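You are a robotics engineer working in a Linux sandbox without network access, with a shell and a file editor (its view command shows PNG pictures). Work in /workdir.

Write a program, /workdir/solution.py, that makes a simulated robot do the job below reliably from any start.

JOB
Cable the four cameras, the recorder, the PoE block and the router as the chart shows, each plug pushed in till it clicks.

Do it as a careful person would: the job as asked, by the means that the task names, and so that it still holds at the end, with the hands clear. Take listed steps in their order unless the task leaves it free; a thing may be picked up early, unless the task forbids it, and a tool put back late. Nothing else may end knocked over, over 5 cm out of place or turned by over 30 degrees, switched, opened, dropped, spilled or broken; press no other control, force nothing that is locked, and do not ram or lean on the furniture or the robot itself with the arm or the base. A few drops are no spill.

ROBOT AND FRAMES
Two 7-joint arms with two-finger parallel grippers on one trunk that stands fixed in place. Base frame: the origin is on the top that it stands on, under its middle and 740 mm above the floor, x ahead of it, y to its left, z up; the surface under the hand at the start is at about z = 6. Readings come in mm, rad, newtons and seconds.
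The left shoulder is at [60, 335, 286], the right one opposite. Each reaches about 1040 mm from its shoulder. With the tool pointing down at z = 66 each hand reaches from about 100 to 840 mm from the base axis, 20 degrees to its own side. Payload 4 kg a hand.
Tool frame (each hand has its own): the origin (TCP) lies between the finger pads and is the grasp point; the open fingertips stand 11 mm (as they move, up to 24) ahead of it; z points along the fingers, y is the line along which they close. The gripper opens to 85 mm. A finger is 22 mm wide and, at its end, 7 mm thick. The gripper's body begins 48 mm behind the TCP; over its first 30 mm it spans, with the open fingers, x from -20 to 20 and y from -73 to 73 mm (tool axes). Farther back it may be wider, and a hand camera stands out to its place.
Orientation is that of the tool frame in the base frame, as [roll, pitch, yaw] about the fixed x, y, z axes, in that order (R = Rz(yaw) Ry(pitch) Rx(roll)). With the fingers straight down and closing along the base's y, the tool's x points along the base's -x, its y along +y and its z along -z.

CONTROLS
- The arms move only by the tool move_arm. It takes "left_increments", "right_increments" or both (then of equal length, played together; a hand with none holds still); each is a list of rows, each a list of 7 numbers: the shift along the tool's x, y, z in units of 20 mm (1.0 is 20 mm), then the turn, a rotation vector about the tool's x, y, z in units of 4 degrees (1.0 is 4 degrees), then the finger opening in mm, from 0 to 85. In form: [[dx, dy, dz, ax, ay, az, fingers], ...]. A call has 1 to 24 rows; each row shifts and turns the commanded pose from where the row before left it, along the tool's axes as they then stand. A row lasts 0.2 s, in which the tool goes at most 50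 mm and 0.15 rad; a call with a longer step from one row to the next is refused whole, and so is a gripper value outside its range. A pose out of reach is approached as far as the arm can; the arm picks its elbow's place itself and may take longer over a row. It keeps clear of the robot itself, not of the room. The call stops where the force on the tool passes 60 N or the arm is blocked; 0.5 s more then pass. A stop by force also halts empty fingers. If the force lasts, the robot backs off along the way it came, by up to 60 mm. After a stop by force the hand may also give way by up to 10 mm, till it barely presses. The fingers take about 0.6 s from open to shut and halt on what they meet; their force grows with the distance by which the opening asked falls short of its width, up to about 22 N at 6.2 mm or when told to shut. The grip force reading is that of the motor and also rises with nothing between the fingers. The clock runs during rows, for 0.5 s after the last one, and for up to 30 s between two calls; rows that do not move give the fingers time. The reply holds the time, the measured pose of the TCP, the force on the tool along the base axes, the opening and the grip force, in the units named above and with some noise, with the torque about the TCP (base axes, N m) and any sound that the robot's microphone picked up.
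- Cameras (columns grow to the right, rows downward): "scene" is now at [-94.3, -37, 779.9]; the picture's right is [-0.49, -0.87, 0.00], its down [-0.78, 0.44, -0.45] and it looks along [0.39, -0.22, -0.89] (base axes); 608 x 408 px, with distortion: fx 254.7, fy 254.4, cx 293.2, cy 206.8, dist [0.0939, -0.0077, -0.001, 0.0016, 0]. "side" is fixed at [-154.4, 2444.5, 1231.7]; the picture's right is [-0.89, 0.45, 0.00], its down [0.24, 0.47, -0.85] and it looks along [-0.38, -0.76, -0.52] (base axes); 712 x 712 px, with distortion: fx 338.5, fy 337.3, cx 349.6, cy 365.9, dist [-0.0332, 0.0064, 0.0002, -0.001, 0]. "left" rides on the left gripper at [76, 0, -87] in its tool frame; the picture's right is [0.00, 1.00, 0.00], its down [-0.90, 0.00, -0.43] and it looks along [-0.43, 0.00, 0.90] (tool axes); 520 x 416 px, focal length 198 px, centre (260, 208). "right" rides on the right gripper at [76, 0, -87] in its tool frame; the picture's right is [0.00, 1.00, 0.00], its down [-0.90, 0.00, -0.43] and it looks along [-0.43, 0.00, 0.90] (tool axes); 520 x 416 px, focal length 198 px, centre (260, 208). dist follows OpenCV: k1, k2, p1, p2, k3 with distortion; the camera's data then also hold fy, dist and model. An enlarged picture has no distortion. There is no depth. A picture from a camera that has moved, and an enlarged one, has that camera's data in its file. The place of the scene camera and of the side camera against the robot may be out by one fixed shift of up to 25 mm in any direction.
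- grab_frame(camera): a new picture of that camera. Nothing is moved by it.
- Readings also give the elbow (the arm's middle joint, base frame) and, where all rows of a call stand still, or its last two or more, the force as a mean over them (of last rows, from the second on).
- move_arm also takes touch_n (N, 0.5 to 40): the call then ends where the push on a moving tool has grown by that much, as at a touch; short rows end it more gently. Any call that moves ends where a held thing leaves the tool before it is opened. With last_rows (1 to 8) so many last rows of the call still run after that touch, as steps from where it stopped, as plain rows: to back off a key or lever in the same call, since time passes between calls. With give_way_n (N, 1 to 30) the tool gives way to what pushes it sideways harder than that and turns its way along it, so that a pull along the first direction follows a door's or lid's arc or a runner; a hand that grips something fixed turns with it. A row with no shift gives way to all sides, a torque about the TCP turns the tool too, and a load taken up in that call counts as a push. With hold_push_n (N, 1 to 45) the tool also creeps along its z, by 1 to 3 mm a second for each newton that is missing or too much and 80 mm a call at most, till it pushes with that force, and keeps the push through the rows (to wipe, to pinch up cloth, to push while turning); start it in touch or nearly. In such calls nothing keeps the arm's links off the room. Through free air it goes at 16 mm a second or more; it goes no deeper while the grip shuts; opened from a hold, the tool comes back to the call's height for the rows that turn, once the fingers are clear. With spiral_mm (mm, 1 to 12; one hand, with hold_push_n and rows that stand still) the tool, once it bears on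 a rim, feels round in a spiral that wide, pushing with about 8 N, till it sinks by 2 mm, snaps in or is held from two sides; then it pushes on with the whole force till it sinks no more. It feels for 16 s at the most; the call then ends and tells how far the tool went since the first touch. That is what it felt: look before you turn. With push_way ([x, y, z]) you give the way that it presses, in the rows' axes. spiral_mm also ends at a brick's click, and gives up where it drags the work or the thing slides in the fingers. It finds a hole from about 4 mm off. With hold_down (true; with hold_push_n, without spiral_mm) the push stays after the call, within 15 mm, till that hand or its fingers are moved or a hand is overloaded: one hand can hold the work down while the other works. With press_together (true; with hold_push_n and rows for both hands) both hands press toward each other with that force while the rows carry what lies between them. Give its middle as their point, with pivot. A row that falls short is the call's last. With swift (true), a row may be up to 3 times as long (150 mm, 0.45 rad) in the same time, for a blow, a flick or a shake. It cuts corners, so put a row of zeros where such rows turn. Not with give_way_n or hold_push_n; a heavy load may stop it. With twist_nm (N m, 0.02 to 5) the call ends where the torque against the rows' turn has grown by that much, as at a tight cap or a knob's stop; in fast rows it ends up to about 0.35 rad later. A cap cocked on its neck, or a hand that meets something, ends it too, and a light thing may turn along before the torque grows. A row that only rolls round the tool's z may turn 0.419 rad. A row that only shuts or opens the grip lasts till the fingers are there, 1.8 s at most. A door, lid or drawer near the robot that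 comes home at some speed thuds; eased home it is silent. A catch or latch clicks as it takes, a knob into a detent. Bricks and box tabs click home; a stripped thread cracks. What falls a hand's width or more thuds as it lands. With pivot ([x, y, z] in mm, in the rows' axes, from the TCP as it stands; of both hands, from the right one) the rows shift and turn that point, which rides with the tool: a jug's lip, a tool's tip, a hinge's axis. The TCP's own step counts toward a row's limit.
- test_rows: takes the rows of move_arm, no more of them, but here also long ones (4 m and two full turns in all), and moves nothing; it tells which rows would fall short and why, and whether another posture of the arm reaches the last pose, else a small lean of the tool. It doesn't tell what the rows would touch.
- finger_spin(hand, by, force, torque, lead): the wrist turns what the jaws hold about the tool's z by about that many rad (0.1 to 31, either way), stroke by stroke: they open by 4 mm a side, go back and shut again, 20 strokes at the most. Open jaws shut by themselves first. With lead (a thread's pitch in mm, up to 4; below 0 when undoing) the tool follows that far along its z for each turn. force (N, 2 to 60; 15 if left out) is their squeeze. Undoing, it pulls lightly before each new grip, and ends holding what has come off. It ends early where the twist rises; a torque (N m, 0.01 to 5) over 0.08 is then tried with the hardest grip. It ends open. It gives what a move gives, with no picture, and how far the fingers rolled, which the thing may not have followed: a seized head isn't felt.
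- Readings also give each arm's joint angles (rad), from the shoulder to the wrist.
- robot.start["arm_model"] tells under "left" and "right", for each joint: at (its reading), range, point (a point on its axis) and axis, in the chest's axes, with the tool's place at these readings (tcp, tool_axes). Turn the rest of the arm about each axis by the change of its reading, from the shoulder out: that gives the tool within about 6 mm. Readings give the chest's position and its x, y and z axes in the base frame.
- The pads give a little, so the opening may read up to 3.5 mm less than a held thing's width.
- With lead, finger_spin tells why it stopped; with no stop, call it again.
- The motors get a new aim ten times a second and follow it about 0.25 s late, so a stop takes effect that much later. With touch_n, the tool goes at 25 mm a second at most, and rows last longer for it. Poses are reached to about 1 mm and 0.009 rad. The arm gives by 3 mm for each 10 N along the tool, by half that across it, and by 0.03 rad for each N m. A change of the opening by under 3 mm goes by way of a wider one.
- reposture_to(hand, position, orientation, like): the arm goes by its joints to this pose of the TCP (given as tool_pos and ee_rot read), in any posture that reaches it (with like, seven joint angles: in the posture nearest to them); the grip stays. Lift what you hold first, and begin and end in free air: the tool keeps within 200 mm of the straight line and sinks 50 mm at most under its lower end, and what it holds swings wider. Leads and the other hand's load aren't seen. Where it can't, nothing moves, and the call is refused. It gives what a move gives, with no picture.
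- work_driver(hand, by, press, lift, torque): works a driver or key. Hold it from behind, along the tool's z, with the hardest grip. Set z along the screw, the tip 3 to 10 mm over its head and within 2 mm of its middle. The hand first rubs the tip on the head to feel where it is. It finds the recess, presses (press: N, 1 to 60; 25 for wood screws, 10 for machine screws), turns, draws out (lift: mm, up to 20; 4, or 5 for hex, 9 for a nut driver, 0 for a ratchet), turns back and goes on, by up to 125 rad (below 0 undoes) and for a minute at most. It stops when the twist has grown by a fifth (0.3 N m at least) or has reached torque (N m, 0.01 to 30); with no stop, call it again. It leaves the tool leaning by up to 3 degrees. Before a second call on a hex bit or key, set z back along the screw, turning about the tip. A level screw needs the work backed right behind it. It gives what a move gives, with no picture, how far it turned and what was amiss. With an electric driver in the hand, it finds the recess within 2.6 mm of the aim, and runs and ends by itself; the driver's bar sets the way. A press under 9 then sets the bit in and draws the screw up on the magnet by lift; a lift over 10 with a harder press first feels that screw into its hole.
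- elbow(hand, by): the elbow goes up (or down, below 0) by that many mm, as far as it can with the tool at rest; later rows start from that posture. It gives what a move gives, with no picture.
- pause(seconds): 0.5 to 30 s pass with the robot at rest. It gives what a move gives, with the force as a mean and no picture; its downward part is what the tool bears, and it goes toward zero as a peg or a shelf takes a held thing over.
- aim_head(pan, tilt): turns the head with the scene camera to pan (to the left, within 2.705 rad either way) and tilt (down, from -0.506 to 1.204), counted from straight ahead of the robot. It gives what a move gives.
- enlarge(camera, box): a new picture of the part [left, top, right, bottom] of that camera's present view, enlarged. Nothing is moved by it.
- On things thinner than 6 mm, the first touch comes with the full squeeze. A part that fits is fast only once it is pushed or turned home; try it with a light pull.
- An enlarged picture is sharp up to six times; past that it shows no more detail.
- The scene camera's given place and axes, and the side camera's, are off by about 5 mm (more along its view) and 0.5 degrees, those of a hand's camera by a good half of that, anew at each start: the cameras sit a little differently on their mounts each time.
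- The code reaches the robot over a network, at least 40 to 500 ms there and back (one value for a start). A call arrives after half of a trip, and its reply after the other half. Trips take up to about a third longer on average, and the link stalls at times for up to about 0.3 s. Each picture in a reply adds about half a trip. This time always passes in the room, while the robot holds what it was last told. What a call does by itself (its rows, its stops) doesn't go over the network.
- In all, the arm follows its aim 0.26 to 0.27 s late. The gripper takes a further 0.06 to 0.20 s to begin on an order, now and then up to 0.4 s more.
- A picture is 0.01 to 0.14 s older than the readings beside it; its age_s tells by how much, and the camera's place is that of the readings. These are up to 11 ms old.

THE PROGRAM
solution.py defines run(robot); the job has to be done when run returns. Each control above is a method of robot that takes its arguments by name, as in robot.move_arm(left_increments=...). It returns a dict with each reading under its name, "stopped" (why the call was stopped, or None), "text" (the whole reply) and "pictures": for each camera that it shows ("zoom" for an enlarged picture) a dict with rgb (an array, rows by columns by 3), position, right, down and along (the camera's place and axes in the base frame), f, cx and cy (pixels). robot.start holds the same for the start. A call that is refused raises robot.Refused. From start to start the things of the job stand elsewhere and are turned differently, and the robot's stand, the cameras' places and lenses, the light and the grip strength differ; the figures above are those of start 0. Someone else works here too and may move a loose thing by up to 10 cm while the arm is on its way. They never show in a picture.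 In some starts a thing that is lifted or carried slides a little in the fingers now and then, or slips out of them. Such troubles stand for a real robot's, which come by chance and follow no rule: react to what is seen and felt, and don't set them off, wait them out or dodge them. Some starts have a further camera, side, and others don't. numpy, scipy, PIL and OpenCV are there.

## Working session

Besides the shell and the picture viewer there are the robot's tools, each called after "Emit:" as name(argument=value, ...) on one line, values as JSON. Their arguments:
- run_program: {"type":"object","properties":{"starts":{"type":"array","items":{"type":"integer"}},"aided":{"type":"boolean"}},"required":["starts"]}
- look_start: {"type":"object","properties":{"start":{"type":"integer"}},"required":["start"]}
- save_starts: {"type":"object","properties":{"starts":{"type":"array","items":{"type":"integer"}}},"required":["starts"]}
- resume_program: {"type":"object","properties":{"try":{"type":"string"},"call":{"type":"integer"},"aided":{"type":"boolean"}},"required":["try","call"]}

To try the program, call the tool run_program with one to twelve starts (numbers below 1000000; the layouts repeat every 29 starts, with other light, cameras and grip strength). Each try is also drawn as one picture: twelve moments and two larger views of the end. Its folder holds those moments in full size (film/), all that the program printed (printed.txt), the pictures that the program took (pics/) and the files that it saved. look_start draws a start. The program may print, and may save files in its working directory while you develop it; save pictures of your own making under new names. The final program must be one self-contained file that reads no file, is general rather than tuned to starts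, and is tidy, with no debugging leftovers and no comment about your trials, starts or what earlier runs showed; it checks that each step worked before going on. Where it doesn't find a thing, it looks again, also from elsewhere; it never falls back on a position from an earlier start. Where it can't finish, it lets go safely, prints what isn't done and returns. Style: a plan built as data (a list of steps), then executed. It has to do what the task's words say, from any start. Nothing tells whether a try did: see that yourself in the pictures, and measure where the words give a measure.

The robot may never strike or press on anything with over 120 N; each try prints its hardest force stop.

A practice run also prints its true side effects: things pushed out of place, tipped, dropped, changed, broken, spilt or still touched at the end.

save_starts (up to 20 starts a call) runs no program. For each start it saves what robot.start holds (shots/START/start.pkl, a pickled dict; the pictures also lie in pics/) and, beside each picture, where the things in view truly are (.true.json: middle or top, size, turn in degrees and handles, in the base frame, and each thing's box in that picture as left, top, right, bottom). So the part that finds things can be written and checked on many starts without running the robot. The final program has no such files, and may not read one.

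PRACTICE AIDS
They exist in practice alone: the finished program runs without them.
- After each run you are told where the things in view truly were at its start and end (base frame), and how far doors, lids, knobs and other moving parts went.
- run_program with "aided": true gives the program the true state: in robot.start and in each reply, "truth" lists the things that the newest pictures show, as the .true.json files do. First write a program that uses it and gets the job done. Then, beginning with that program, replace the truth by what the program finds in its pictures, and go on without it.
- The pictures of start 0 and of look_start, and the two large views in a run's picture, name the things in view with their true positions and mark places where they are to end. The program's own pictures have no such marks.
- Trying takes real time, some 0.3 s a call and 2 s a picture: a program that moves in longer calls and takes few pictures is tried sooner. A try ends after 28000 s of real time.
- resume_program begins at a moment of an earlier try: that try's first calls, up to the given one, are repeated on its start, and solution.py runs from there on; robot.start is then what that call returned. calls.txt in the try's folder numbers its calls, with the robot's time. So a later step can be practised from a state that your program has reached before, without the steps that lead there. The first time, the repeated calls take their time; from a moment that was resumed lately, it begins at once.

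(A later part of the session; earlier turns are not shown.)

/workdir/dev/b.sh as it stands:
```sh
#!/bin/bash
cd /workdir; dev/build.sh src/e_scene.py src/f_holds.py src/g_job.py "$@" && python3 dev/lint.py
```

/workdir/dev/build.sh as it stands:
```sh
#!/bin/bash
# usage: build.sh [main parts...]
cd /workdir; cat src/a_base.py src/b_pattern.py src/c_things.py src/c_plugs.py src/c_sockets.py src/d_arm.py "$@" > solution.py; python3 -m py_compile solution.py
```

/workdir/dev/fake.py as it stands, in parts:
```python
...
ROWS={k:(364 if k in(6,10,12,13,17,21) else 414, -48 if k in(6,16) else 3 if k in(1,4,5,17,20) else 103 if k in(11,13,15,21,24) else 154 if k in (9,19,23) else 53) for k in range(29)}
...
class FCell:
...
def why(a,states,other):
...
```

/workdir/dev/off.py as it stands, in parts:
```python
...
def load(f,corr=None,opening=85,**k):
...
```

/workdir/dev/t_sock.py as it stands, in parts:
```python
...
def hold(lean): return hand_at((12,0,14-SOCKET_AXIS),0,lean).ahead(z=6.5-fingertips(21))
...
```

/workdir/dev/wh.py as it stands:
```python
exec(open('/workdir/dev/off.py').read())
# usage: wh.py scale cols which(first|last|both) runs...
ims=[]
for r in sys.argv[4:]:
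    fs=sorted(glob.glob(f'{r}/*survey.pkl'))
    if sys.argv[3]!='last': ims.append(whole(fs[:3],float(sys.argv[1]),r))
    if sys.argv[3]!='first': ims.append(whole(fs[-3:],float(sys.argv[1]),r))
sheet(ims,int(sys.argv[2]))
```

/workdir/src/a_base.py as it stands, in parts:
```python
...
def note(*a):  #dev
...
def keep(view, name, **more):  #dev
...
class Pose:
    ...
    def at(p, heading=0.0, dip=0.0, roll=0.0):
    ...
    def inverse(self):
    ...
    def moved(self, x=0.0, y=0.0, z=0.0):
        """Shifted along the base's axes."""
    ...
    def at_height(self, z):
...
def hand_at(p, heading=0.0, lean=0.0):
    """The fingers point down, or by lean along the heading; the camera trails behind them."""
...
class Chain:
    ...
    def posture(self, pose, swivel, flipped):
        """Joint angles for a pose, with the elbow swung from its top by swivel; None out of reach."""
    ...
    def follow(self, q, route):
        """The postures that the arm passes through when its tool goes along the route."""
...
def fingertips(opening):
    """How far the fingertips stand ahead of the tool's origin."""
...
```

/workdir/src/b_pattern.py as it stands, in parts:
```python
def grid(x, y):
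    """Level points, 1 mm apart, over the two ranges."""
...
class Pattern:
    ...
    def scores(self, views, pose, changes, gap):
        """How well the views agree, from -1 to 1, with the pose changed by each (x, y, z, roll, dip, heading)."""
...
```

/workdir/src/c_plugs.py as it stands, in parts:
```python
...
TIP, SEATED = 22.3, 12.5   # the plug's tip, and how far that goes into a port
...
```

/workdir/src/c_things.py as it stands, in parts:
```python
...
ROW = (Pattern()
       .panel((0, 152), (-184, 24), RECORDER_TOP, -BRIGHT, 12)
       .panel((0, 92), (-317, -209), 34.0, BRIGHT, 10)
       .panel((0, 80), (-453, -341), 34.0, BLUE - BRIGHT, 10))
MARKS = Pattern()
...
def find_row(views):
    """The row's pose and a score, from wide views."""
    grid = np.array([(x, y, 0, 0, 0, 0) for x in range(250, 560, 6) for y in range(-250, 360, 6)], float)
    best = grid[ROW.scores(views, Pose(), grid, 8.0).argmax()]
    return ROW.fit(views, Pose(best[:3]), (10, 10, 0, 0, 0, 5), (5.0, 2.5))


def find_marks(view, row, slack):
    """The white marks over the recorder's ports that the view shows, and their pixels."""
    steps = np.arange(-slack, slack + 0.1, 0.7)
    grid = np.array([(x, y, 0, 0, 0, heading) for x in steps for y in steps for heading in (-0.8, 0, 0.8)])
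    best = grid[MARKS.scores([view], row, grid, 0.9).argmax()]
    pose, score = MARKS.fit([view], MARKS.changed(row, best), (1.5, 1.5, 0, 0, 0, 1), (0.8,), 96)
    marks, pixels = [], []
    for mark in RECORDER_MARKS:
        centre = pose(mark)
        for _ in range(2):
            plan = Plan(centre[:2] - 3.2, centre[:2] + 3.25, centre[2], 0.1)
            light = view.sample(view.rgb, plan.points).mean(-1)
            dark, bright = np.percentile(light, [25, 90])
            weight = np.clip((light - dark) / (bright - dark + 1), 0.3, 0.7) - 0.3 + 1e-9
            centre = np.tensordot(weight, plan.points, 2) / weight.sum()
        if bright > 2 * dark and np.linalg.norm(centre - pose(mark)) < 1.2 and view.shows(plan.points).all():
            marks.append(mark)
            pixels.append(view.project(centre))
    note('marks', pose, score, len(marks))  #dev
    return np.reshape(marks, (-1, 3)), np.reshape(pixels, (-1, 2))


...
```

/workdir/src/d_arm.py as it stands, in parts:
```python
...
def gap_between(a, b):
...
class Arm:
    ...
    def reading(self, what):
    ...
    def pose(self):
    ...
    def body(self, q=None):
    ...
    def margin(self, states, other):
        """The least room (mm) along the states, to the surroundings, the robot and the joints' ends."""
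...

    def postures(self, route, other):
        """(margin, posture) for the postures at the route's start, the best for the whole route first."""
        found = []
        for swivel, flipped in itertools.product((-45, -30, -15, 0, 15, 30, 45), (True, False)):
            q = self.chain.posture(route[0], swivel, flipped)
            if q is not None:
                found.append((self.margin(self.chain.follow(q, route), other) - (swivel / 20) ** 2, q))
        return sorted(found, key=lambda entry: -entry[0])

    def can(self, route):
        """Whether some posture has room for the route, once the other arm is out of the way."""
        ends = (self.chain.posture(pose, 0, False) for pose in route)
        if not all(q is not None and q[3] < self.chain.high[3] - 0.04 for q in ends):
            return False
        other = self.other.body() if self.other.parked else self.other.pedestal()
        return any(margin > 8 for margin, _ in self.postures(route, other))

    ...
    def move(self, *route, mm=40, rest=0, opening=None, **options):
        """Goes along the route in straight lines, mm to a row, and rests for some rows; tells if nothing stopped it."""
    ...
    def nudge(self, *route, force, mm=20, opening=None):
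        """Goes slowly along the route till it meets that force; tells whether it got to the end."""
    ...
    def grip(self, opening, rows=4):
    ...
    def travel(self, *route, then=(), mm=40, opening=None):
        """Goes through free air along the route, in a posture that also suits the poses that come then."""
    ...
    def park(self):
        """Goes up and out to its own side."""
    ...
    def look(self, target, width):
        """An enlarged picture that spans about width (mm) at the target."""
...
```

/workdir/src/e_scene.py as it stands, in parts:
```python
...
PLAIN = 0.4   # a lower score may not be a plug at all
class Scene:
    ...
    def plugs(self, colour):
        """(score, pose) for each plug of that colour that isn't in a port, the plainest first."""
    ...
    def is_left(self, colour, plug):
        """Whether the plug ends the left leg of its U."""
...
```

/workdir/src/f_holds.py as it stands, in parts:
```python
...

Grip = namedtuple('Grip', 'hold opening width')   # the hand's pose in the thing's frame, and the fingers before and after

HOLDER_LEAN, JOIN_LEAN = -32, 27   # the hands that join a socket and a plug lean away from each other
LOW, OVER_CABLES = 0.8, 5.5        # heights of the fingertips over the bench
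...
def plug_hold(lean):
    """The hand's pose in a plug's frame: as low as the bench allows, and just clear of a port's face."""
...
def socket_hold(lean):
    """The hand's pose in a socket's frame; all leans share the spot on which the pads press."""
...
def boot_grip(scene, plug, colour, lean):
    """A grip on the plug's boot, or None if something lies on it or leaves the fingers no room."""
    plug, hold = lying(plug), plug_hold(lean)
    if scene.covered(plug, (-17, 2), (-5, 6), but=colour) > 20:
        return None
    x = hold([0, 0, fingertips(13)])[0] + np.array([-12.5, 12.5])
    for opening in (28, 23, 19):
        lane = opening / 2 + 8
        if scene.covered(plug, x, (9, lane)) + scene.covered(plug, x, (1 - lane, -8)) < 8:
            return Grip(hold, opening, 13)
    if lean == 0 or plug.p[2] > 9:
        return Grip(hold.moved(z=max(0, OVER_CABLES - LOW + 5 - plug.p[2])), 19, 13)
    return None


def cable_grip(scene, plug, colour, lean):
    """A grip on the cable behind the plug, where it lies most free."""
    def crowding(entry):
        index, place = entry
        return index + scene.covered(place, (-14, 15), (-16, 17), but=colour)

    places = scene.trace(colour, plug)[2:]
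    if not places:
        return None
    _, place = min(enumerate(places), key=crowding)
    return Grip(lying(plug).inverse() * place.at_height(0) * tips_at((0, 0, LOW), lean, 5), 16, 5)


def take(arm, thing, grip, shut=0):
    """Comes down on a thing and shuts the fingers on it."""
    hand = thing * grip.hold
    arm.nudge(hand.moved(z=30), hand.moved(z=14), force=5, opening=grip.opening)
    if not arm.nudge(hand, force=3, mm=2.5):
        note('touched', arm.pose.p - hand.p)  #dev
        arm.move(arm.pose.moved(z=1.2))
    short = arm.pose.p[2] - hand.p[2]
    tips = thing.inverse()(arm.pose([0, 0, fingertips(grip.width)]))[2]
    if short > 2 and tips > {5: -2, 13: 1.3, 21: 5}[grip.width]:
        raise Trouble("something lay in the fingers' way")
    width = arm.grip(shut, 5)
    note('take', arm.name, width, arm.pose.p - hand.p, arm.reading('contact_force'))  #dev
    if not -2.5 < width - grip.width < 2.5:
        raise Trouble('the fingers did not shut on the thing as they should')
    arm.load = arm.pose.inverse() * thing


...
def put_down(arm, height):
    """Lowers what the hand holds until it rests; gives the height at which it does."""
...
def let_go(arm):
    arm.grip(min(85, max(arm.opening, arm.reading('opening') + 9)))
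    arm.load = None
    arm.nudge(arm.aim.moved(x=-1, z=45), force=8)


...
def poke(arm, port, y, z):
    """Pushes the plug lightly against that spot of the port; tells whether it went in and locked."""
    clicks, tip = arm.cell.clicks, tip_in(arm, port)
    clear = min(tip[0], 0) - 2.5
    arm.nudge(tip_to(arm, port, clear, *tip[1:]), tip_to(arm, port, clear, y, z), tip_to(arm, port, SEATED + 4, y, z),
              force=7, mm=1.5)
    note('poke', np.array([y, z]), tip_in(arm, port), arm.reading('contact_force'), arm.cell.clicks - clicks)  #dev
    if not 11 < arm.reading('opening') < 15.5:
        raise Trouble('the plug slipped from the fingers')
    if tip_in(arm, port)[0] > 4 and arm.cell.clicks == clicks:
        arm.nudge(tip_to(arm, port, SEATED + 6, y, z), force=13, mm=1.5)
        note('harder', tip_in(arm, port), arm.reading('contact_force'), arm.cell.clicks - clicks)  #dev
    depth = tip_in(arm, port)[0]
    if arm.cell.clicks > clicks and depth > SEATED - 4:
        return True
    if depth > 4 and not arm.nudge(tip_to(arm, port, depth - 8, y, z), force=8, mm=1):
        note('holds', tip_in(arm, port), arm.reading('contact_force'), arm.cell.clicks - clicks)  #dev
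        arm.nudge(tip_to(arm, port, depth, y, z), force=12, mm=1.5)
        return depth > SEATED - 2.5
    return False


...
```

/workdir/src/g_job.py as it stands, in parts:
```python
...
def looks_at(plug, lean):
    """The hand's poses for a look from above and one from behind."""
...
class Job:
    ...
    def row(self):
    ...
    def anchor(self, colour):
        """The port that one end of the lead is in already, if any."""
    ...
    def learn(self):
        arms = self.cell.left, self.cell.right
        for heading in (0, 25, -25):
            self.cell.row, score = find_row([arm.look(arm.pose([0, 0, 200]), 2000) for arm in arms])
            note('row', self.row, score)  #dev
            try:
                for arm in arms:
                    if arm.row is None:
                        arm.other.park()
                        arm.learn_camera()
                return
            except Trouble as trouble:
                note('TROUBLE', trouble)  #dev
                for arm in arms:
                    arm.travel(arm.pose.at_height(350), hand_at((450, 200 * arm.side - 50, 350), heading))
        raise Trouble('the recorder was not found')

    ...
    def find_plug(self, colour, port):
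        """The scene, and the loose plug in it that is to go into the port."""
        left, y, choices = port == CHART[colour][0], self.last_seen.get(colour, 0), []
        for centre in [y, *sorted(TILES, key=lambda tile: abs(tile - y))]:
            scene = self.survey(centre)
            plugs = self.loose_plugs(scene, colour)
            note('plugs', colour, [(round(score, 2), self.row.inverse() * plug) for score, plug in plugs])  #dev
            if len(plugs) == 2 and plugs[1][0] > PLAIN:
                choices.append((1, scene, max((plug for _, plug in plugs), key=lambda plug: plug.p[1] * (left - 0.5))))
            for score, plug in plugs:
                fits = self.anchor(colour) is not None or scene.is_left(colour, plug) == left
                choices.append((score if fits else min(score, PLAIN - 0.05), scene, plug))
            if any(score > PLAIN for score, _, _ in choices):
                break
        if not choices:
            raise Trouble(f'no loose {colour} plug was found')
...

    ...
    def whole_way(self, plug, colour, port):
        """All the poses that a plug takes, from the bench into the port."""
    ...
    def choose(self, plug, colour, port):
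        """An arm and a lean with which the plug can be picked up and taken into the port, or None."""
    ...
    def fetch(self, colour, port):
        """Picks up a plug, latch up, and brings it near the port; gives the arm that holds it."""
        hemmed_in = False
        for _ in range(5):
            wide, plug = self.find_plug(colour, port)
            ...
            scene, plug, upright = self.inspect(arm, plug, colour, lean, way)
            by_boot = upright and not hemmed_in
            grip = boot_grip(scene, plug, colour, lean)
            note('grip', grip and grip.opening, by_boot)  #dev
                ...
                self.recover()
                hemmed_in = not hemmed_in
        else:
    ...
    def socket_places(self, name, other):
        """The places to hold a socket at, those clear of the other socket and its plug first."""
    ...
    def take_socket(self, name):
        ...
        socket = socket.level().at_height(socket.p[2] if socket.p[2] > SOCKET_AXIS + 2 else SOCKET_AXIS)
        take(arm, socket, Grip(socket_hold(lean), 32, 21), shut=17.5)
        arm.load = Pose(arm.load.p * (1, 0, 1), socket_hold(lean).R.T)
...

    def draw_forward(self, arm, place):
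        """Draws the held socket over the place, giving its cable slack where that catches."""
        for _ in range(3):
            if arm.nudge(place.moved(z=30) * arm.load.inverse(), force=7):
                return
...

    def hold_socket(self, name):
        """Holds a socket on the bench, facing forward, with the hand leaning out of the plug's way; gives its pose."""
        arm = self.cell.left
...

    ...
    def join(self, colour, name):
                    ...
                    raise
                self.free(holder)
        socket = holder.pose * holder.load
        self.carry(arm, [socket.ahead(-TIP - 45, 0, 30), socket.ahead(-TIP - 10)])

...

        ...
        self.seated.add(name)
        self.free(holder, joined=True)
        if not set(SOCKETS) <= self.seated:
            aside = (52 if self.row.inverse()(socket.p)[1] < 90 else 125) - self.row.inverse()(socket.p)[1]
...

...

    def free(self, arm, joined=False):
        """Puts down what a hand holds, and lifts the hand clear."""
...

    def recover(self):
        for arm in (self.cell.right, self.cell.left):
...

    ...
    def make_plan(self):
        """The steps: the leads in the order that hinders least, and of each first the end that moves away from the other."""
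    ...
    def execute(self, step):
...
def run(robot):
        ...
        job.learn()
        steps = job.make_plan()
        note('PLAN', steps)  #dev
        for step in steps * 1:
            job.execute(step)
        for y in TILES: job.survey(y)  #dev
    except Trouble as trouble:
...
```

```bash
cd /workdir && python3 - <<'E'
def sub(f,a,b,n=1):
    s=open(f).read(); assert a in s,(f,a); open(f,'w').write(s.replace(a,b) if n==0 else s.replace(a,b,n))
F,G,D='src/f_holds.py','src/g_job.py','src/d_arm.py'
sub(F,"""Grip = namedtuple('Grip', 'hold opening width')   # the hand's pose in the thing's frame, and the fingers before and after
""","""# The hand's pose in the thing's frame, the fingers' opening before and after, and how much higher they may grip.
Grip = namedtuple('Grip', 'hold opening width slack')
""")
sub(F,"""    x = hold([0, 0, fingertips(13)])[0] + np.array([-12.5, 12.5])
""","""    tips = hold([0, 0, fingertips(13)])
    x = tips[0] + np.array([-12.5, 12.5])
""")
sub(F,"return Grip(hold, opening, 13)","return Grip(hold, opening, 13, max(2, 1.3 - tips[2]))")
sub(F,"""        return Grip(hold.moved(z=max(0, OVER_CABLES - LOW + 5 - plug.p[2])), 19, 13)""",
"""        raised = max(0, OVER_CABLES - LOW + 5 - plug.p[2])
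        return Grip(hold.moved(z=raised), 19, 13, max(1.5, 1.3 - tips[2] - raised))""")
sub(F,"lean, 5), 16, 5)","lean, 5), 16, 5, 2.5)")
sub(F,"""    short = arm.pose.p[2] - hand.p[2]
    tips = thing.inverse()(arm.pose([0, 0, fingertips(grip.width)]))[2]
    if short > 2 and tips > {5: -2, 13: 1.3, 21: 5}[grip.width]:
""","""    if arm.pose.p[2] - hand.p[2] > grip.slack:
""")
sub(F,"clear = min(tip[0], 0) - 2.5","clear = np.clip(tip[0], -4.5, 0) - 2.5")
sub(F,"arm.nudge(arm.aim.moved(x=-1, z=45), force=8)","arm.nudge(arm.aim.moved(z=45), force=8)")
sub(G,"Grip(socket_hold(lean), 32, 21)","Grip(socket_hold(lean), 32, 21, 3)")
sub(G,"""            self.cell.row, score = find_row([arm.look(arm.pose([0, 0, 200]), 2000) for arm in arms])
            note('row', self.row, score)  #dev
""","""            if all(arm.row is None for arm in arms):
                self.cell.row = find_row([arm.look(arm.pose([0, 0, 200]), 2000) for arm in arms])
            note('row', self.row)  #dev
""")
sub('src/c_things.py','''    """The row's pose and a score, from wide views."""''','''    """The row's pose, roughly, from wide views."""''')
sub('src/c_things.py',"(10, 10, 0, 0, 0, 5), (5.0, 2.5))","(10, 10, 0, 0, 0, 5), (5.0, 2.5))[0]")
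sub('src/c_things.py',"    grid = np.array([(x, y, 0, 0, 0, 0) for x in range(250, 560, 6) for y in range(-250, 360, 6)], float)\n    best = grid[ROW.scores(views, Pose(), grid, 8.0).argmax()]",
"    places = np.array([(x, y, 0, 0, 0, 0) for x in range(250, 560, 6) for y in range(-250, 360, 6)], float)\n    best = places[ROW.scores(views, Pose(), places, 8.0).argmax()]")
sub('src/c_things.py',"    grid = np.array([(x, y, 0, 0, 0, heading) for x in steps for y in steps for heading in (-0.8, 0, 0.8)])\n    best = grid[MARKS.scores([view], row, grid, 0.9).argmax()]",
"    changes = np.array([(x, y, 0, 0, 0, heading) for x in steps for y in steps for heading in (-0.8, 0, 0.8)])\n    best = changes[MARKS.scores([view], row, changes, 0.9).argmax()]")
sub(G,"""            for score, plug in plugs:
                fits = self.anchor(colour) is not None or scene.is_left(colour, plug) == left
                choices.append((score if fits else min(score, PLAIN - 0.05), scene, plug))
            if any(score > PLAIN for score, _, _ in choices):
                break
""","""            choices += [(score, scene, plug) for score, plug in plugs
                        if self.anchor(colour) is not None or scene.is_left(colour, plug) == left]
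            if plugs and plugs[0][0] > PLAIN:
                break
""")
sub(G,"""        hemmed_in = False
        for _ in range(5):""","""        missed = None
        for _ in range(5):""")
sub(G,"""            by_boot = upright and not hemmed_in
""","""            by_boot = upright and (missed is None or np.linalg.norm(plug.p - missed.p) > 12)
""")
sub(G,"""                hemmed_in = False
            except""","""            except""")
sub(G,"hemmed_in = not hemmed_in","missed = plug if by_boot else None")
sub(G,"""                self.free(holder)
        socket = holder""","""                self.free(holder)
        socket = holder""")
sub(G,"""        self.free(holder, joined=True)
""","""        let_go(holder)
        holder.move(holder.aim.moved(z=100))
""")
s=open(G).read(); i=s.index("    def free(self"); j=s.index("    def recover(")
s=s[:i]+'''    def free(self, arm):
        """Puts down what a hand holds, a plug well before the ports, and lifts the hand clear."""
        if arm.load is not None:
            ahead = self.row.inverse()(arm.pose(arm.load.p))[0] + 60
            if arm.reading('opening') < 17 and ahead > 1:
                arm.nudge(arm.pose.moved(x=-ahead), force=6)
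            put_down(arm, 5.5)
        if arm.pose.p[2] < 70 or arm.load is not None:
            let_go(arm)

'''+s[j:]
s=s.replace("""        for _ in range(3):
            if step.port in self.seated:""","""        for _ in range(2):
            if step.port in self.seated:""")
s=s.replace("""        for step in steps * 1:
            job.execute(step)
""","""        for _, ends in itertools.groupby(steps * 1, key=lambda step: step.colour):
            for step in list(ends) * 2:
                job.execute(step)
""")
s=s.replace('''"""Holds a socket on the bench, facing forward, with the hand leaning out of the plug's way; gives its pose."""''','''"""Holds a socket on the bench, facing forward, with the hand leaning out of the plug's way."""''')
open(G,'w').write(s)
s=open(D).read(); i=s.index("    def postures(self"); j=s.index("    def can(")
s=s[:i]+'''    def ratings(self, route, other):
        """(margin along the route, posture) for postures at the route's start."""
        for swivel, flipped in itertools.product((0, -15, 15, -30, 30, -45, 45), (True, False)):
            q = self.chain.posture(route[0], swivel, flipped)
            if q is not None:
                yield self.margin(self.chain.follow(q, route), other) - (swivel / 20) ** 2, q

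    def postures(self, route, other):
        return sorted(self.ratings(route, other), key=lambda entry: -entry[0])

'''+s[j:]
s=s.replace("for margin, _ in self.postures(route, other))","for margin, _ in self.ratings(route, other))")
open(D,'w').write(s)
E
dev/b.sh
cat > dev/t_join.py <<'E'
exec(open('/workdir/dev/fake.py').read())
for p in('f_holds','g_job'): exec(compile(open(f'/workdir/src/{p}.py').read(),p,'exec'))
import time
def mk(k):
    j=Job.__new__(Job); j.cell=FCell(k); j.seated=set(); j.last_seen={}; return j
if __name__=='__main__':
  for k in map(int,sys.argv[1:]):
    for name,colour,plug,sock,anch in (('camera C','orange',Pose.at((-80,90,5),30),Pose.at((112,80,8.6),0),'recorder PoE 3'),('camera B','red',Pose.at((-90,0,5),0),Pose.at((30,130,8.6),0),None)):
        j=mk(k); c=j.cell; L,R=c.left,c.right; row=j.row; plug=row*plug; sock=row*sock
        if anch: j.seated.add(anch)
        t=time.time(); L.park(); ch=j.choose(plug,colour,name); print(k,ROWS[k],name,'choose',ch and ch[1],round(time.time()-t,1))
        if not ch: continue
        h=plug_hold(JOIN_LEAN); way=j.whole_way(plug,colour,name); a,b=looks_at(plug,JOIN_LEAN)
        R.travel(R.pose.at_height(max(150,R.pose.p[2])),a.at_height(150),a,then=[b,*(p*h for p in way)])
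        print('  R way',why(R,R.chain.follow(R.joints,[b,*(p*h for p in way)]),L.body()))
        R.move(b,*(p*h for p in way[:-1]))
        try:
            r=[L.pose.at_height(max(L.pose.p[2],190)),hand_at(row([95,90,190]))]; L.travel(*r)
            pl=j.socket_places(name,None); w=[sock.moved(z=45),sock,sock.moved(z=35),pl[0].moved(z=30),pl[0]]
            routes={lean:[*(p*socket_hold(lean) for p in w),pl[0]*socket_hold(HOLDER_LEAN+6)] for lean in (10,0,20,28)}
            ok=[l for l,r in routes.items() if L.can(r)]; lean=(ok+[10])[0]; r=routes[lean]
            L.travel(r[0].at_height(150),r[0],then=r[1:])
            r=r[1:-1]+[pl[0]*socket_hold(HOLDER_LEAN)]
            print('  L leans',ok,why(L,L.chain.follow(L.joints,r),R.body()),'rep',c.robot.rep)
            L.move(*r); g=[pl[0].ahead(-TIP-45,0,30)*h,pl[0].ahead(SEATED-TIP)*h]
            print('  R join',why(R,R.chain.follow(R.joints,g),L.body()), 'links',round(gap_between(R.body(list(R.chain.follow(R.joints,g))[-1][0])[:17],L.body()[:17]))); R.move(*g)
            r=[L.pose.moved(z=145)]; print('  L up',why(L,L.chain.follow(L.joints,r),R.body())); L.move(*r); R.move(R.pose.moved(z=45)); 
            L.park(); print('  parked rep',c.robot.rep)
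        except Trouble as e: print('  TROUBLE',e)
E
python3 dev/t_join.py 0 6 9 13 16
```

```text
undefined set()
unused defs set()
unknown self/arm attrs set()
unused globals set()
0 (414, 53) camera C choose 27 0.3
  R way {'hand-ob2': 17}
  L leans [10, 0, 20, 28] {'link-ob4': 3, 'link-ob3': 10} rep 0
  R join {'other': -3} links 118
  L up {'other': -2, 'link-ob3': 4}
  parked rep 0
0 (414, 53) camera B choose 27 0.4
  R way {'hand-ob2': 17}
  L leans [10, 20, 28] {'hand-ob6': 11, 'link-ob4': 3} rep 0
  R join {'other': -3} links 103
  L up {'other': -2, 'link-ob4': 15}
  parked rep 0
6 (364, -48) camera C choose 27 0.8
  R way {'hand-ob2': 17}
  L leans [10, 0, 20, 28] {'link-ob4': 3, 'link-ob3': 10} rep 5
  R join {'other': -3} links 115
  L up {'other': -2, 'link-ob3': 4}
  parked rep 5
6 (364, -48) camera B choose 27 0.5
  R way {'hand-ob2': 17, 'j7': 14}
  L leans [10, 20, 28] {'hand-ob6': 11, 'link-ob4': 3} rep 5
  R join {'other': -3} links 106
  L up {'other': -2, 'link-ob4': 15}
  parked rep 5
9 (414, 154) camera C choose 27 0.3
  R way {'hand-ob2': 17}
  L leans [10, 0, 20] {'link-ob4': 3, 'link-ob3': 10} rep 0
  R join {'other': -3} links 76
  L up {'other': -2, 'link-ob3': 4}
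  parked rep 0
9 (414, 154) camera B choose 27 0.3
  R way {'hand-ob2': 17}
  L leans [10, 20] {'hand-ob6': 11, 'link-ob4': 3} rep 0
  R join {'other': -3} links 56
  L up {'other': -2, 'link-ob4': 15}
  parked rep 0
13 (364, 103) camera C choose 27 0.6
  R way {'hand-ob2': 17}
  L leans [10, 0, 20] {'link-ob4': 3, 'link-ob3': 10} rep 0
  R join {'other': -3} links 100
  L up {'other': -2, 'link-ob3': 4}
  parked rep 0
13 (364, 103) camera B choose 27 0.5
  R way {'hand-ob2': 17}
  L leans [10] {'hand-ob6': 11, 'link-ob4': 3} rep 0
  R join {'other': -3} links 77
  L up {'other': -2, 'link-ob4': 15}
  parked rep 0
16 (414, -48) camera C choose 27 0.4
  R way {'hand-ob2': 17}
  L leans [10, 0, 20, 28] {'link-ob4': 3, 'link-ob3': 10} rep 1
  R join {'other': -3} links 118
  L up {'other': -2, 'link-ob3': 4}
  parked rep 1
16 (414, -48) camera B choose 27 0.6
  R way {'hand-ob2': 17}
  L leans [10, 20, 28] {'hand-ob6': 11, 'link-ob4': 3} rep 1
  R join {'other': -3} links 118
  L up {'other': -2, 'link-ob4': 15}
  parked rep 1
```

```bash
cd /workdir && python3 - <<'E'
s=open('src/g_job.py').read()
s=s.replace("""        steps = job.make_plan()
""","""        job.cell.right.travel(job.cell.right.pose.at_height(200), hand_at(job.row([0, -330, 200]), 0, 25)); keep(job.cell.right.look(job.row([240, -290, 200]), 600), 'chart')  #dev
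        steps = job.make_plan()
""")
open('src/g_job.py','w').write(s)
E
dev/b.sh
```

```text
undefined set()
unused defs set()
unknown self/arm attrs set()
unused globals set()
```

Emit:
run_program(starts=[0,2,4,6,9,13], aided=true)

```text
start 0: the program ran to its end; ended at 1770 s after 683 calls; force stops 0; side effects: none; picture: runs/019_start0/film.png
truly, at the start (base frame, mm): white patch lead middle [246.0, 79.0, 3.0]; first white patch plug middle [341.0, 128.0, 5.0], turned -88.0 degrees; second white patch plug middle [344.0, 36.0, 5.0], turned -88.0 degrees; red patch lead middle [193.0, -157.0, 4.0]; first red patch plug middle [294.0, -128.0, 5.0], turned -100.0 degrees; second red patch plug middle [281.0, -215.0, 12.0], turned -98.0 degrees; orange patch lead middle [152.0, 144.0, 5.0]; first orange patch plug middle [245.0, 199.0, 5.0], turned -84.0 degrees; second orange patch plug middle [252.0, 105.0, 5.0], turned -85.0 degrees; black patch lead middle [238.0, -410.0, 3.0]; first black patch plug middle [343.0, -423.0, 5.0], turned -123.0 degrees; second black patch plug middle [294.0, -501.0, 5.0], turned -123.0 degrees; purple patch lead middle [226.0, -43.0, 3.0]; first purple patch plug middle [327.0, -11.0, 5.0], turned -98.0 degrees; second purple patch plug middle [314.0, -102.0, 5.0], turned -98.0 degrees; pink patch lead middle [221.0, -271.0, 3.0]
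truly, at the end (base frame, mm): white patch lead middle [321.0, 155.0, 9.0]; first white patch plug middle [405.0, 257.0, 14.0], turned -90.0 degrees; second white patch plug middle [405.0, 53.0, 16.0], turned -90.0 degrees; red patch lead middle [303.0, 46.0, 9.0]; first red patch plug middle [388.0, 48.0, 5.0], turned -115.0 degrees; second red patch plug middle [405.0, 21.0, 16.0], turned -90.0 degrees; orange patch lead middle [292.0, 42.0, 8.0]; first orange patch plug middle [362.0, 126.0, 6.0], turned -78.0 degrees; second orange patch plug middle [405.0, -11.0, 16.0], turned -90.0 degrees; black patch lead middle [309.0, -143.0, 9.0]; first black patch plug middle [405.0, -107.0, 16.0], turned -90.0 degrees; second black patch plug middle [405.0, -179.0, 16.0], turned -90.0 degrees; purple patch lead middle [310.0, -262.0, 9.0]; first purple patch plug middle [405.0, -211.0, 16.0], turned -90.0 degrees; second purple patch plug middle [405.0, -313.0, 16.0], turned -90.0 degrees; pink patch lead middle [311.0, -414.0, 9.0]
not done: orange to camera C, red to camera B

start 2: the program ran to its end; ended at 2269 s after 926 calls; force stops 0; side effects: none; picture: runs/019_start2/film.png
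truly, at the start (base frame, mm): white patch lead middle [255.0, 98.0, 5.0]; first white patch plug middle [356.0, 143.0, 5.0], turned -91.0 degrees; second white patch plug middle [345.0, 38.0, 5.0], turned -97.0 degrees; red patch lead middle [202.0, -191.0, 3.0]; first red patch plug middle [297.0, -143.0, 5.0], turned -89.0 degrees; second red patch plug middle [299.0, -235.0, 5.0], turned -89.0 degrees; orange patch lead middle [220.0, 286.0, 3.0]; first orange patch plug middle [325.0, 268.0, 5.0], turned -125.0 degrees; second orange patch plug middle [272.0, 192.0, 5.0], turned -125.0 degrees; black patch lead middle [181.0, -443.0, 3.0]; first black patch plug middle [284.0, -415.0, 5.0], turned -101.0 degrees; second black patch plug middle [267.0, -506.0, 5.0], turned -100.0 degrees; purple patch lead middle [225.0, 9.0, 5.0]; first purple patch plug middle [326.0, -3.0, 5.0], turned -125.0 degrees; second purple patch plug middle [286.0, -81.0, 5.0], turned -122.0 degrees; pink patch lead middle [242.0, -324.0, 3.0]
truly, at the end (base frame, mm): white patch lead middle [321.0, 155.0, 10.0]; first white patch plug middle [405.0, 257.0, 14.0], turned -90.0 degrees; second white patch plug middle [405.0, 53.0, 16.0], turned -90.0 degrees; red patch lead middle [309.0, 50.0, 10.0]; first red patch plug middle [394.0, 35.0, 5.0], turned -125.0 degrees; second red patch plug middle [405.0, 21.0, 16.0], turned -90.0 degrees; orange patch lead middle [294.0, 38.0, 7.0]; first orange patch plug middle [367.0, 121.0, 5.0], turned -78.0 degrees; second orange patch plug middle [405.0, -11.0, 16.0], turned -90.0 degrees; black patch lead middle [288.0, -192.0, 26.0]; first black patch plug middle [298.0, -290.0, 18.0], turned 40.0 degrees; second black patch plug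 middle [405.0, -179.0, 16.0], turned -90.0 degrees; purple patch lead middle [311.0, -256.0, 10.0]; first purple patch plug middle [405.0, -211.0, 16.0], turned -90.0 degrees; second purple patch plug middle [405.0, -313.0, 16.0], turned -90.0 degrees; pink patch lead middle [282.0, -421.0, 6.0]
not done: orange to camera C, red to camera B, black to recorder LAN, pink to PoE block 1

start 4: the program ran to its end; ended at 1241 s after 568 calls; force stops 0; side effects: none; picture: runs/019_start4/film.png
truly, at the start (base frame, mm): white patch lead middle [198.0, -84.0, 5.0]; first white patch plug middle [265.0, -7.0, 5.0], turned -67.0 degrees; second white patch plug middle [301.0, -70.0, 5.0], turned -58.0 degrees; red patch lead middle [267.0, -213.0, 3.0]; first red patch plug middle [372.0, -193.0, 5.0], turned -105.0 degrees; second red patch plug middle [349.0, -282.0, 5.0], turned -105.0 degrees; orange patch lead middle [149.0, 90.0, 3.0]; first orange patch plug middle [249.0, 125.0, 5.0], turned -97.0 degrees; second orange patch plug middle [239.0, 34.0, 5.0], turned -96.0 degrees; black patch lead middle [202.0, -536.0, 3.0]; first black patch plug middle [278.0, -461.0, 5.0], turned -71.0 degrees; second black patch plug middle [308.0, -548.0, 5.0], turned -71.0 degrees; purple patch lead middle [267.0, -84.0, 3.0]; first purple patch plug middle [352.0, -18.0, 5.0], turned -78.0 degrees; second purple patch plug middle [369.0, -110.0, 5.0], turned -77.0 degrees; pink patch lead middle [223.0, -410.0, 3.0]
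truly, at the end (base frame, mm): white patch lead middle [321.0, 105.0, 8.0]; first white patch plug middle [405.0, 207.0, 14.0], turned -90.0 degrees; second white patch plug middle [405.0, 3.0, 16.0], turned -90.0 degrees; red patch lead middle [277.0, -220.0, 3.0]; first red patch plug middle [360.0, -160.0, 5.0], turned -87.0 degrees; second red patch plug middle [384.0, -264.0, 5.0], turned -90.0 degrees; orange patch lead middle [292.0, -10.0, 8.0]; first orange patch plug middle [362.0, 77.0, 6.0], turned -75.0 degrees; second orange patch plug middle [405.0, -61.0, 16.0], turned -90.0 degrees; black patch lead middle [309.0, -193.0, 11.0]; first black patch plug middle [405.0, -157.0, 16.0], turned -90.0 degrees; second black patch plug middle [405.0, -229.0, 16.0], turned -90.0 degrees; purple patch lead middle [310.0, -311.0, 10.0]; first purple patch plug middle [405.0, -261.0, 16.0], turned -90.0 degrees; second purple patch plug middle [405.0, -363.0, 16.0], turned -90.0 degrees; pink patch lead middle [311.0, -464.0, 9.0]
not done: orange to camera C, red to camera B, red to recorder PoE 2

start 6: the program ran to its end; ended at 2060 s after 908 calls; force stops 0; side effects: none; picture: runs/019_start6/film.png
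truly, at the start (base frame, mm): white patch lead middle [226.0, -86.0, 3.0]; first white patch plug middle [324.0, -44.0, 5.0], turned -92.0 degrees; second white patch plug middle [321.0, -135.0, 5.0], turned -92.0 degrees; red patch lead middle [225.0, -362.0, 3.0]; first red patch plug middle [320.0, -313.0, 5.0], turned -89.0 degrees; second red patch plug middle [323.0, -405.0, 5.0], turned -88.0 degrees; orange patch lead middle [159.0, 145.0, 3.0]; first orange patch plug middle [259.0, 182.0, 5.0], turned -95.0 degrees; second orange patch plug middle [251.0, 90.0, 5.0], turned -95.0 degrees; black patch lead middle [243.0, -585.0, 3.0]; first black patch plug middle [330.0, -523.0, 5.0], turned -80.0 degrees; second black patch plug middle [346.0, -614.0, 5.0], turned -80.0 degrees; purple patch lead middle [183.0, -199.0, 3.0]; first purple patch plug middle [289.0, -188.0, 5.0], turned -110.0 degrees; second purple patch plug middle [258.0, -275.0, 5.0], turned -109.0 degrees; pink patch lead middle [175.0, -413.0, 5.0]
truly, at the end (base frame, mm): white patch lead middle [271.0, 51.0, 10.0]; first white patch plug middle [355.0, 157.0, 14.0], turned -90.0 degrees; second white patch plug middle [355.0, -47.0, 16.0], turned -90.0 degrees; red patch lead middle [240.0, -35.0, 10.0]; first red patch plug middle [306.0, 58.0, 5.0], turned -64.0 degrees; second red patch plug middle [355.0, -79.0, 16.0], turned -90.0 degrees; orange patch lead middle [245.0, -63.0, 7.0]; first orange patch plug middle [323.0, 8.0, 5.0], turned -85.0 degrees; second orange patch plug middle [355.0, -111.0, 16.0], turned -90.0 degrees; black patch lead middle [243.0, -585.0, 3.0]; first black patch plug middle [330.0, -523.0, 5.0], turned -80.0 degrees; second black patch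 plug middle [346.0, -614.0, 5.0], turned -80.0 degrees; purple patch lead middle [234.0, -373.0, 7.0]; first purple patch plug middle [286.0, -268.0, 5.0], turned -54.0 degrees; second purple patch plug middle [355.0, -413.0, 16.0], turned -90.0 degrees; pink patch lead middle [261.0, -514.0, 11.0]
not done: orange to camera C, red to camera B, purple to router 2, black to recorder LAN, black to router 1

start 9: the program ran to its end; ended at 1419 s after 651 calls; force stops 0; side effects: none; picture: runs/019_start9/film.png
truly, at the start (base frame, mm): white patch lead middle [273.0, 188.0, 3.0]; first white patch plug middle [365.0, 242.0, 5.0], turned -85.0 degrees; second white patch plug middle [373.0, 150.0, 5.0], turned -85.0 degrees; red patch lead middle [202.0, -42.0, 3.0]; first red patch plug middle [308.0, -32.0, 5.0], turned -110.0 degrees; second red patch plug middle [276.0, -118.0, 5.0], turned -110.0 degrees; orange patch lead middle [142.0, 206.0, 4.0]; first orange patch plug middle [204.0, 294.0, 5.0], turned -61.0 degrees; second orange patch plug middle [248.0, 212.0, 5.0], turned -61.0 degrees; black patch lead middle [186.0, -328.0, 3.0]; first black patch plug middle [291.0, -306.0, 5.0], turned -104.0 degrees; second black patch plug middle [269.0, -395.0, 5.0], turned -104.0 degrees; purple patch lead middle [238.0, 89.0, 3.0]; first purple patch plug middle [343.0, 105.0, 5.0], turned -107.0 degrees; second purple patch plug middle [316.0, 17.0, 5.0], turned -107.0 degrees; pink patch lead middle [277.0, -214.0, 3.0]
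truly, at the end (base frame, mm): white patch lead middle [321.0, 256.0, 9.0]; first white patch plug middle [405.0, 357.0, 14.0], turned -90.0 degrees; second white patch plug middle [405.0, 153.0, 16.0], turned -90.0 degrees; red patch lead middle [279.0, 81.0, 9.0]; first red patch plug middle [405.0, 121.0, 16.0], turned -90.0 degrees; second red patch plug middle [315.0, -34.0, 5.0], turned -134.0 degrees; orange patch lead middle [269.0, 91.0, 8.0]; first orange patch plug middle [293.0, 169.0, 6.0], turned -69.0 degrees; second orange patch plug middle [405.0, 89.0, 16.0], turned -90.0 degrees; black patch lead middle [186.0, -328.0, 3.0]; first black patch plug middle [291.0, -306.0, 5.0], turned -104.0 degrees; second black patch plug middle [269.0, -395.0, 5.0], turned -104.0 degrees; purple patch lead middle [309.0, -162.0, 11.0]; first purple patch plug middle [405.0, -111.0, 16.0], turned -90.0 degrees; second purple patch plug middle [405.0, -213.0, 16.0], turned -90.0 degrees; pink patch lead middle [289.0, -320.0, 9.0]
not done: orange to camera C, red to camera B, black to recorder LAN, black to router 1, pink to PoE block 1

start 13: the program ran to its end; ended at 2701 s after 1001 calls; force stops 0; side effects: none; picture: runs/019_start13/film.png
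truly, at the start (base frame, mm): white patch lead middle [121.0, 55.0, 3.0]; first white patch plug middle [210.0, 114.0, 5.0], turned -82.0 degrees; second white patch plug middle [223.0, 23.0, 5.0], turned -82.0 degrees; red patch lead middle [208.0, -147.0, 3.0]; first red patch plug middle [304.0, -100.0, 5.0], turned -90.0 degrees; second red patch plug middle [304.0, -192.0, 5.0], turned -90.0 degrees; orange patch lead middle [146.0, 220.0, 3.0]; first orange patch plug middle [250.0, 242.0, 5.0], turned -104.0 degrees; second orange patch plug middle [228.0, 152.0, 5.0], turned -104.0 degrees; black patch lead middle [213.0, -331.0, 3.0]; first black patch plug middle [319.0, -343.0, 5.0], turned -123.0 degrees; second black patch plug middle [270.0, -421.0, 5.0], turned -122.0 degrees; purple patch lead middle [209.0, -99.0, 6.0]; first purple patch plug middle [303.0, -51.0, 5.0], turned -89.0 degrees; second purple patch plug middle [305.0, -143.0, 5.0], turned -88.0 degrees; pink patch lead middle [140.0, -200.0, 5.0]
truly, at the end (base frame, mm): white patch lead middle [271.0, 206.0, 9.0]; first white patch plug middle [355.0, 307.0, 14.0], turned -90.0 degrees; second white patch plug middle [355.0, 103.0, 16.0], turned -90.0 degrees; red patch lead middle [265.0, 1.0, 15.0]; first red patch plug middle [355.0, 71.0, 16.0], turned -90.0 degrees; second red patch plug middle [356.0, -87.0, 5.0], turned -112.0 degrees; orange patch lead middle [257.0, 80.0, 7.0]; first orange patch plug middle [343.0, 92.0, 6.0], turned -120.0 degrees; second orange patch plug middle [355.0, 39.0, 16.0], turned -90.0 degrees; black patch lead middle [238.0, -129.0, 11.0]; first black patch plug middle [355.0, -57.0, 16.0], turned -90.0 degrees; second black patch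 plug middle [266.0, -274.0, 5.0], turned -151.0 degrees; purple patch lead middle [171.0, -172.0, 4.0]; first purple patch plug middle [277.0, -183.0, 7.0], turned 106.0 degrees; second purple patch plug middle [251.0, -127.0, 8.0], turned 90.0 degrees; pink patch lead middle [241.0, -367.0, 8.0]
not done: orange to camera C, pink to PoE block 1, red to camera B, purple to PoE block uplink, purple to router 2, black to router 1
```

```bash
cd /workdir; for r in runs/019_*; do echo $r; grep TROUBLE $r/log.txt | cut -c8- | sort | uniq -c | sort -rn; done; python3 dev/wh.py 0.6 4 both runs/019_start{0,2,4,6,9,13}
```

```text
runs/019_start0
      2 TROUBLE the red plug does not sit well in the fingers
      2 TROUBLE the plug did not click
      2 TROUBLE the orange plug does not sit well in the fingers
      2 TROUBLE no loose red plug was found
runs/019_start13
     27 TROUBLE there is no clear place for the purple plug
     16 TROUBLE the left arm has no room for its way
      8 TROUBLE there is no clear place for the red plug
      6 TROUBLE the purple plug could not be picked up
      3 TROUBLE the white plug is no longer where it was seen
      3 TROUBLE the orange plug does not sit well in the fingers
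      3 TROUBLE something lay in the fingers' way
      2 TROUBLE the red plug could not be picked up
      2 TROUBLE no loose purple plug was found
      1 TROUBLE the robot refused reposture_to
      1 TROUBLE the plug did not click
      1 TROUBLE the pink plug does not sit well in the fingers
runs/019_start2
      6 TROUBLE there is no clear place for the pink plug
      6 TROUBLE no loose red plug was found
      5 TROUBLE the fingers did not shut on the thing as they should
      4 TROUBLE there is no clear place for the red plug
      4 TROUBLE there is no clear place for the black plug
      4 TROUBLE something lay in the fingers' way
      2 TROUBLE the plug did not click
      2 TROUBLE the pink plug is no longer where it was seen
      2 TROUBLE the orange plug does not sit well in the fingers
      2 TROUBLE no loose pink plug was found
      2 TROUBLE no loose black plug was found
      1 TROUBLE the black plug does not sit well in the fingers
      1 TROUBLE the black plug could not be picked up
runs/019_start4
      4 TROUBLE no loose red plug was found
      3 TROUBLE the red plug is no longer where it was seen
      2 TROUBLE the orange plug does not sit well in the fingers
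      1 TROUBLE the socket of camera C found no flat place
      1 TROUBLE the red plug does not sit well in the fingers
      1 TROUBLE the plug did not click
      1 TROUBLE the pink plug does not sit well in the fingers
      1 TROUBLE the orange plug has turned in the fingers
      1 TROUBLE the lead was caught on its way
runs/019_start6
      4 TROUBLE the red plug does not sit well in the fingers
      4 TROUBLE the left arm has no room for its way
      4 TROUBLE the fingers did not shut on the thing as they should
      4 TROUBLE the black plug is no longer where it was seen
      3 TROUBLE something lay in the fingers' way
      3 TROUBLE no loose black plug was found
      2 TROUBLE there is no clear place for the black plug
      2 TROUBLE the plug did not click
      2 TROUBLE the pink plug does not sit well in the fingers
      2 TROUBLE the orange plug does not sit well in the fingers
      1 TROUBLE there is no clear place for the red plug
      1 TROUBLE the purple plug does not sit well in the fingers
      1 TROUBLE the lead was caught on its way
      1 TROUBLE the black plug could not be picked up
runs/019_start9
     19 TROUBLE something lay in the fingers' way
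     17 TROUBLE there is no clear place for the pink plug
      4 TROUBLE the pink plug could not be picked up
      4 TROUBLE no hand reaches the plug
      2 TROUBLE the red plug does not sit well in the fingers
      2 TROUBLE the left arm has no room for its way
      2 TROUBLE no loose black plug was found
      1 TROUBLE the red plug is no longer where it was seen
      1 TROUBLE the orange plug does not sit well in the fingers
      1 TROUBLE the lead was caught on its way
      1 TROUBLE no loose red plug was found
(756, 2352, 3)
```

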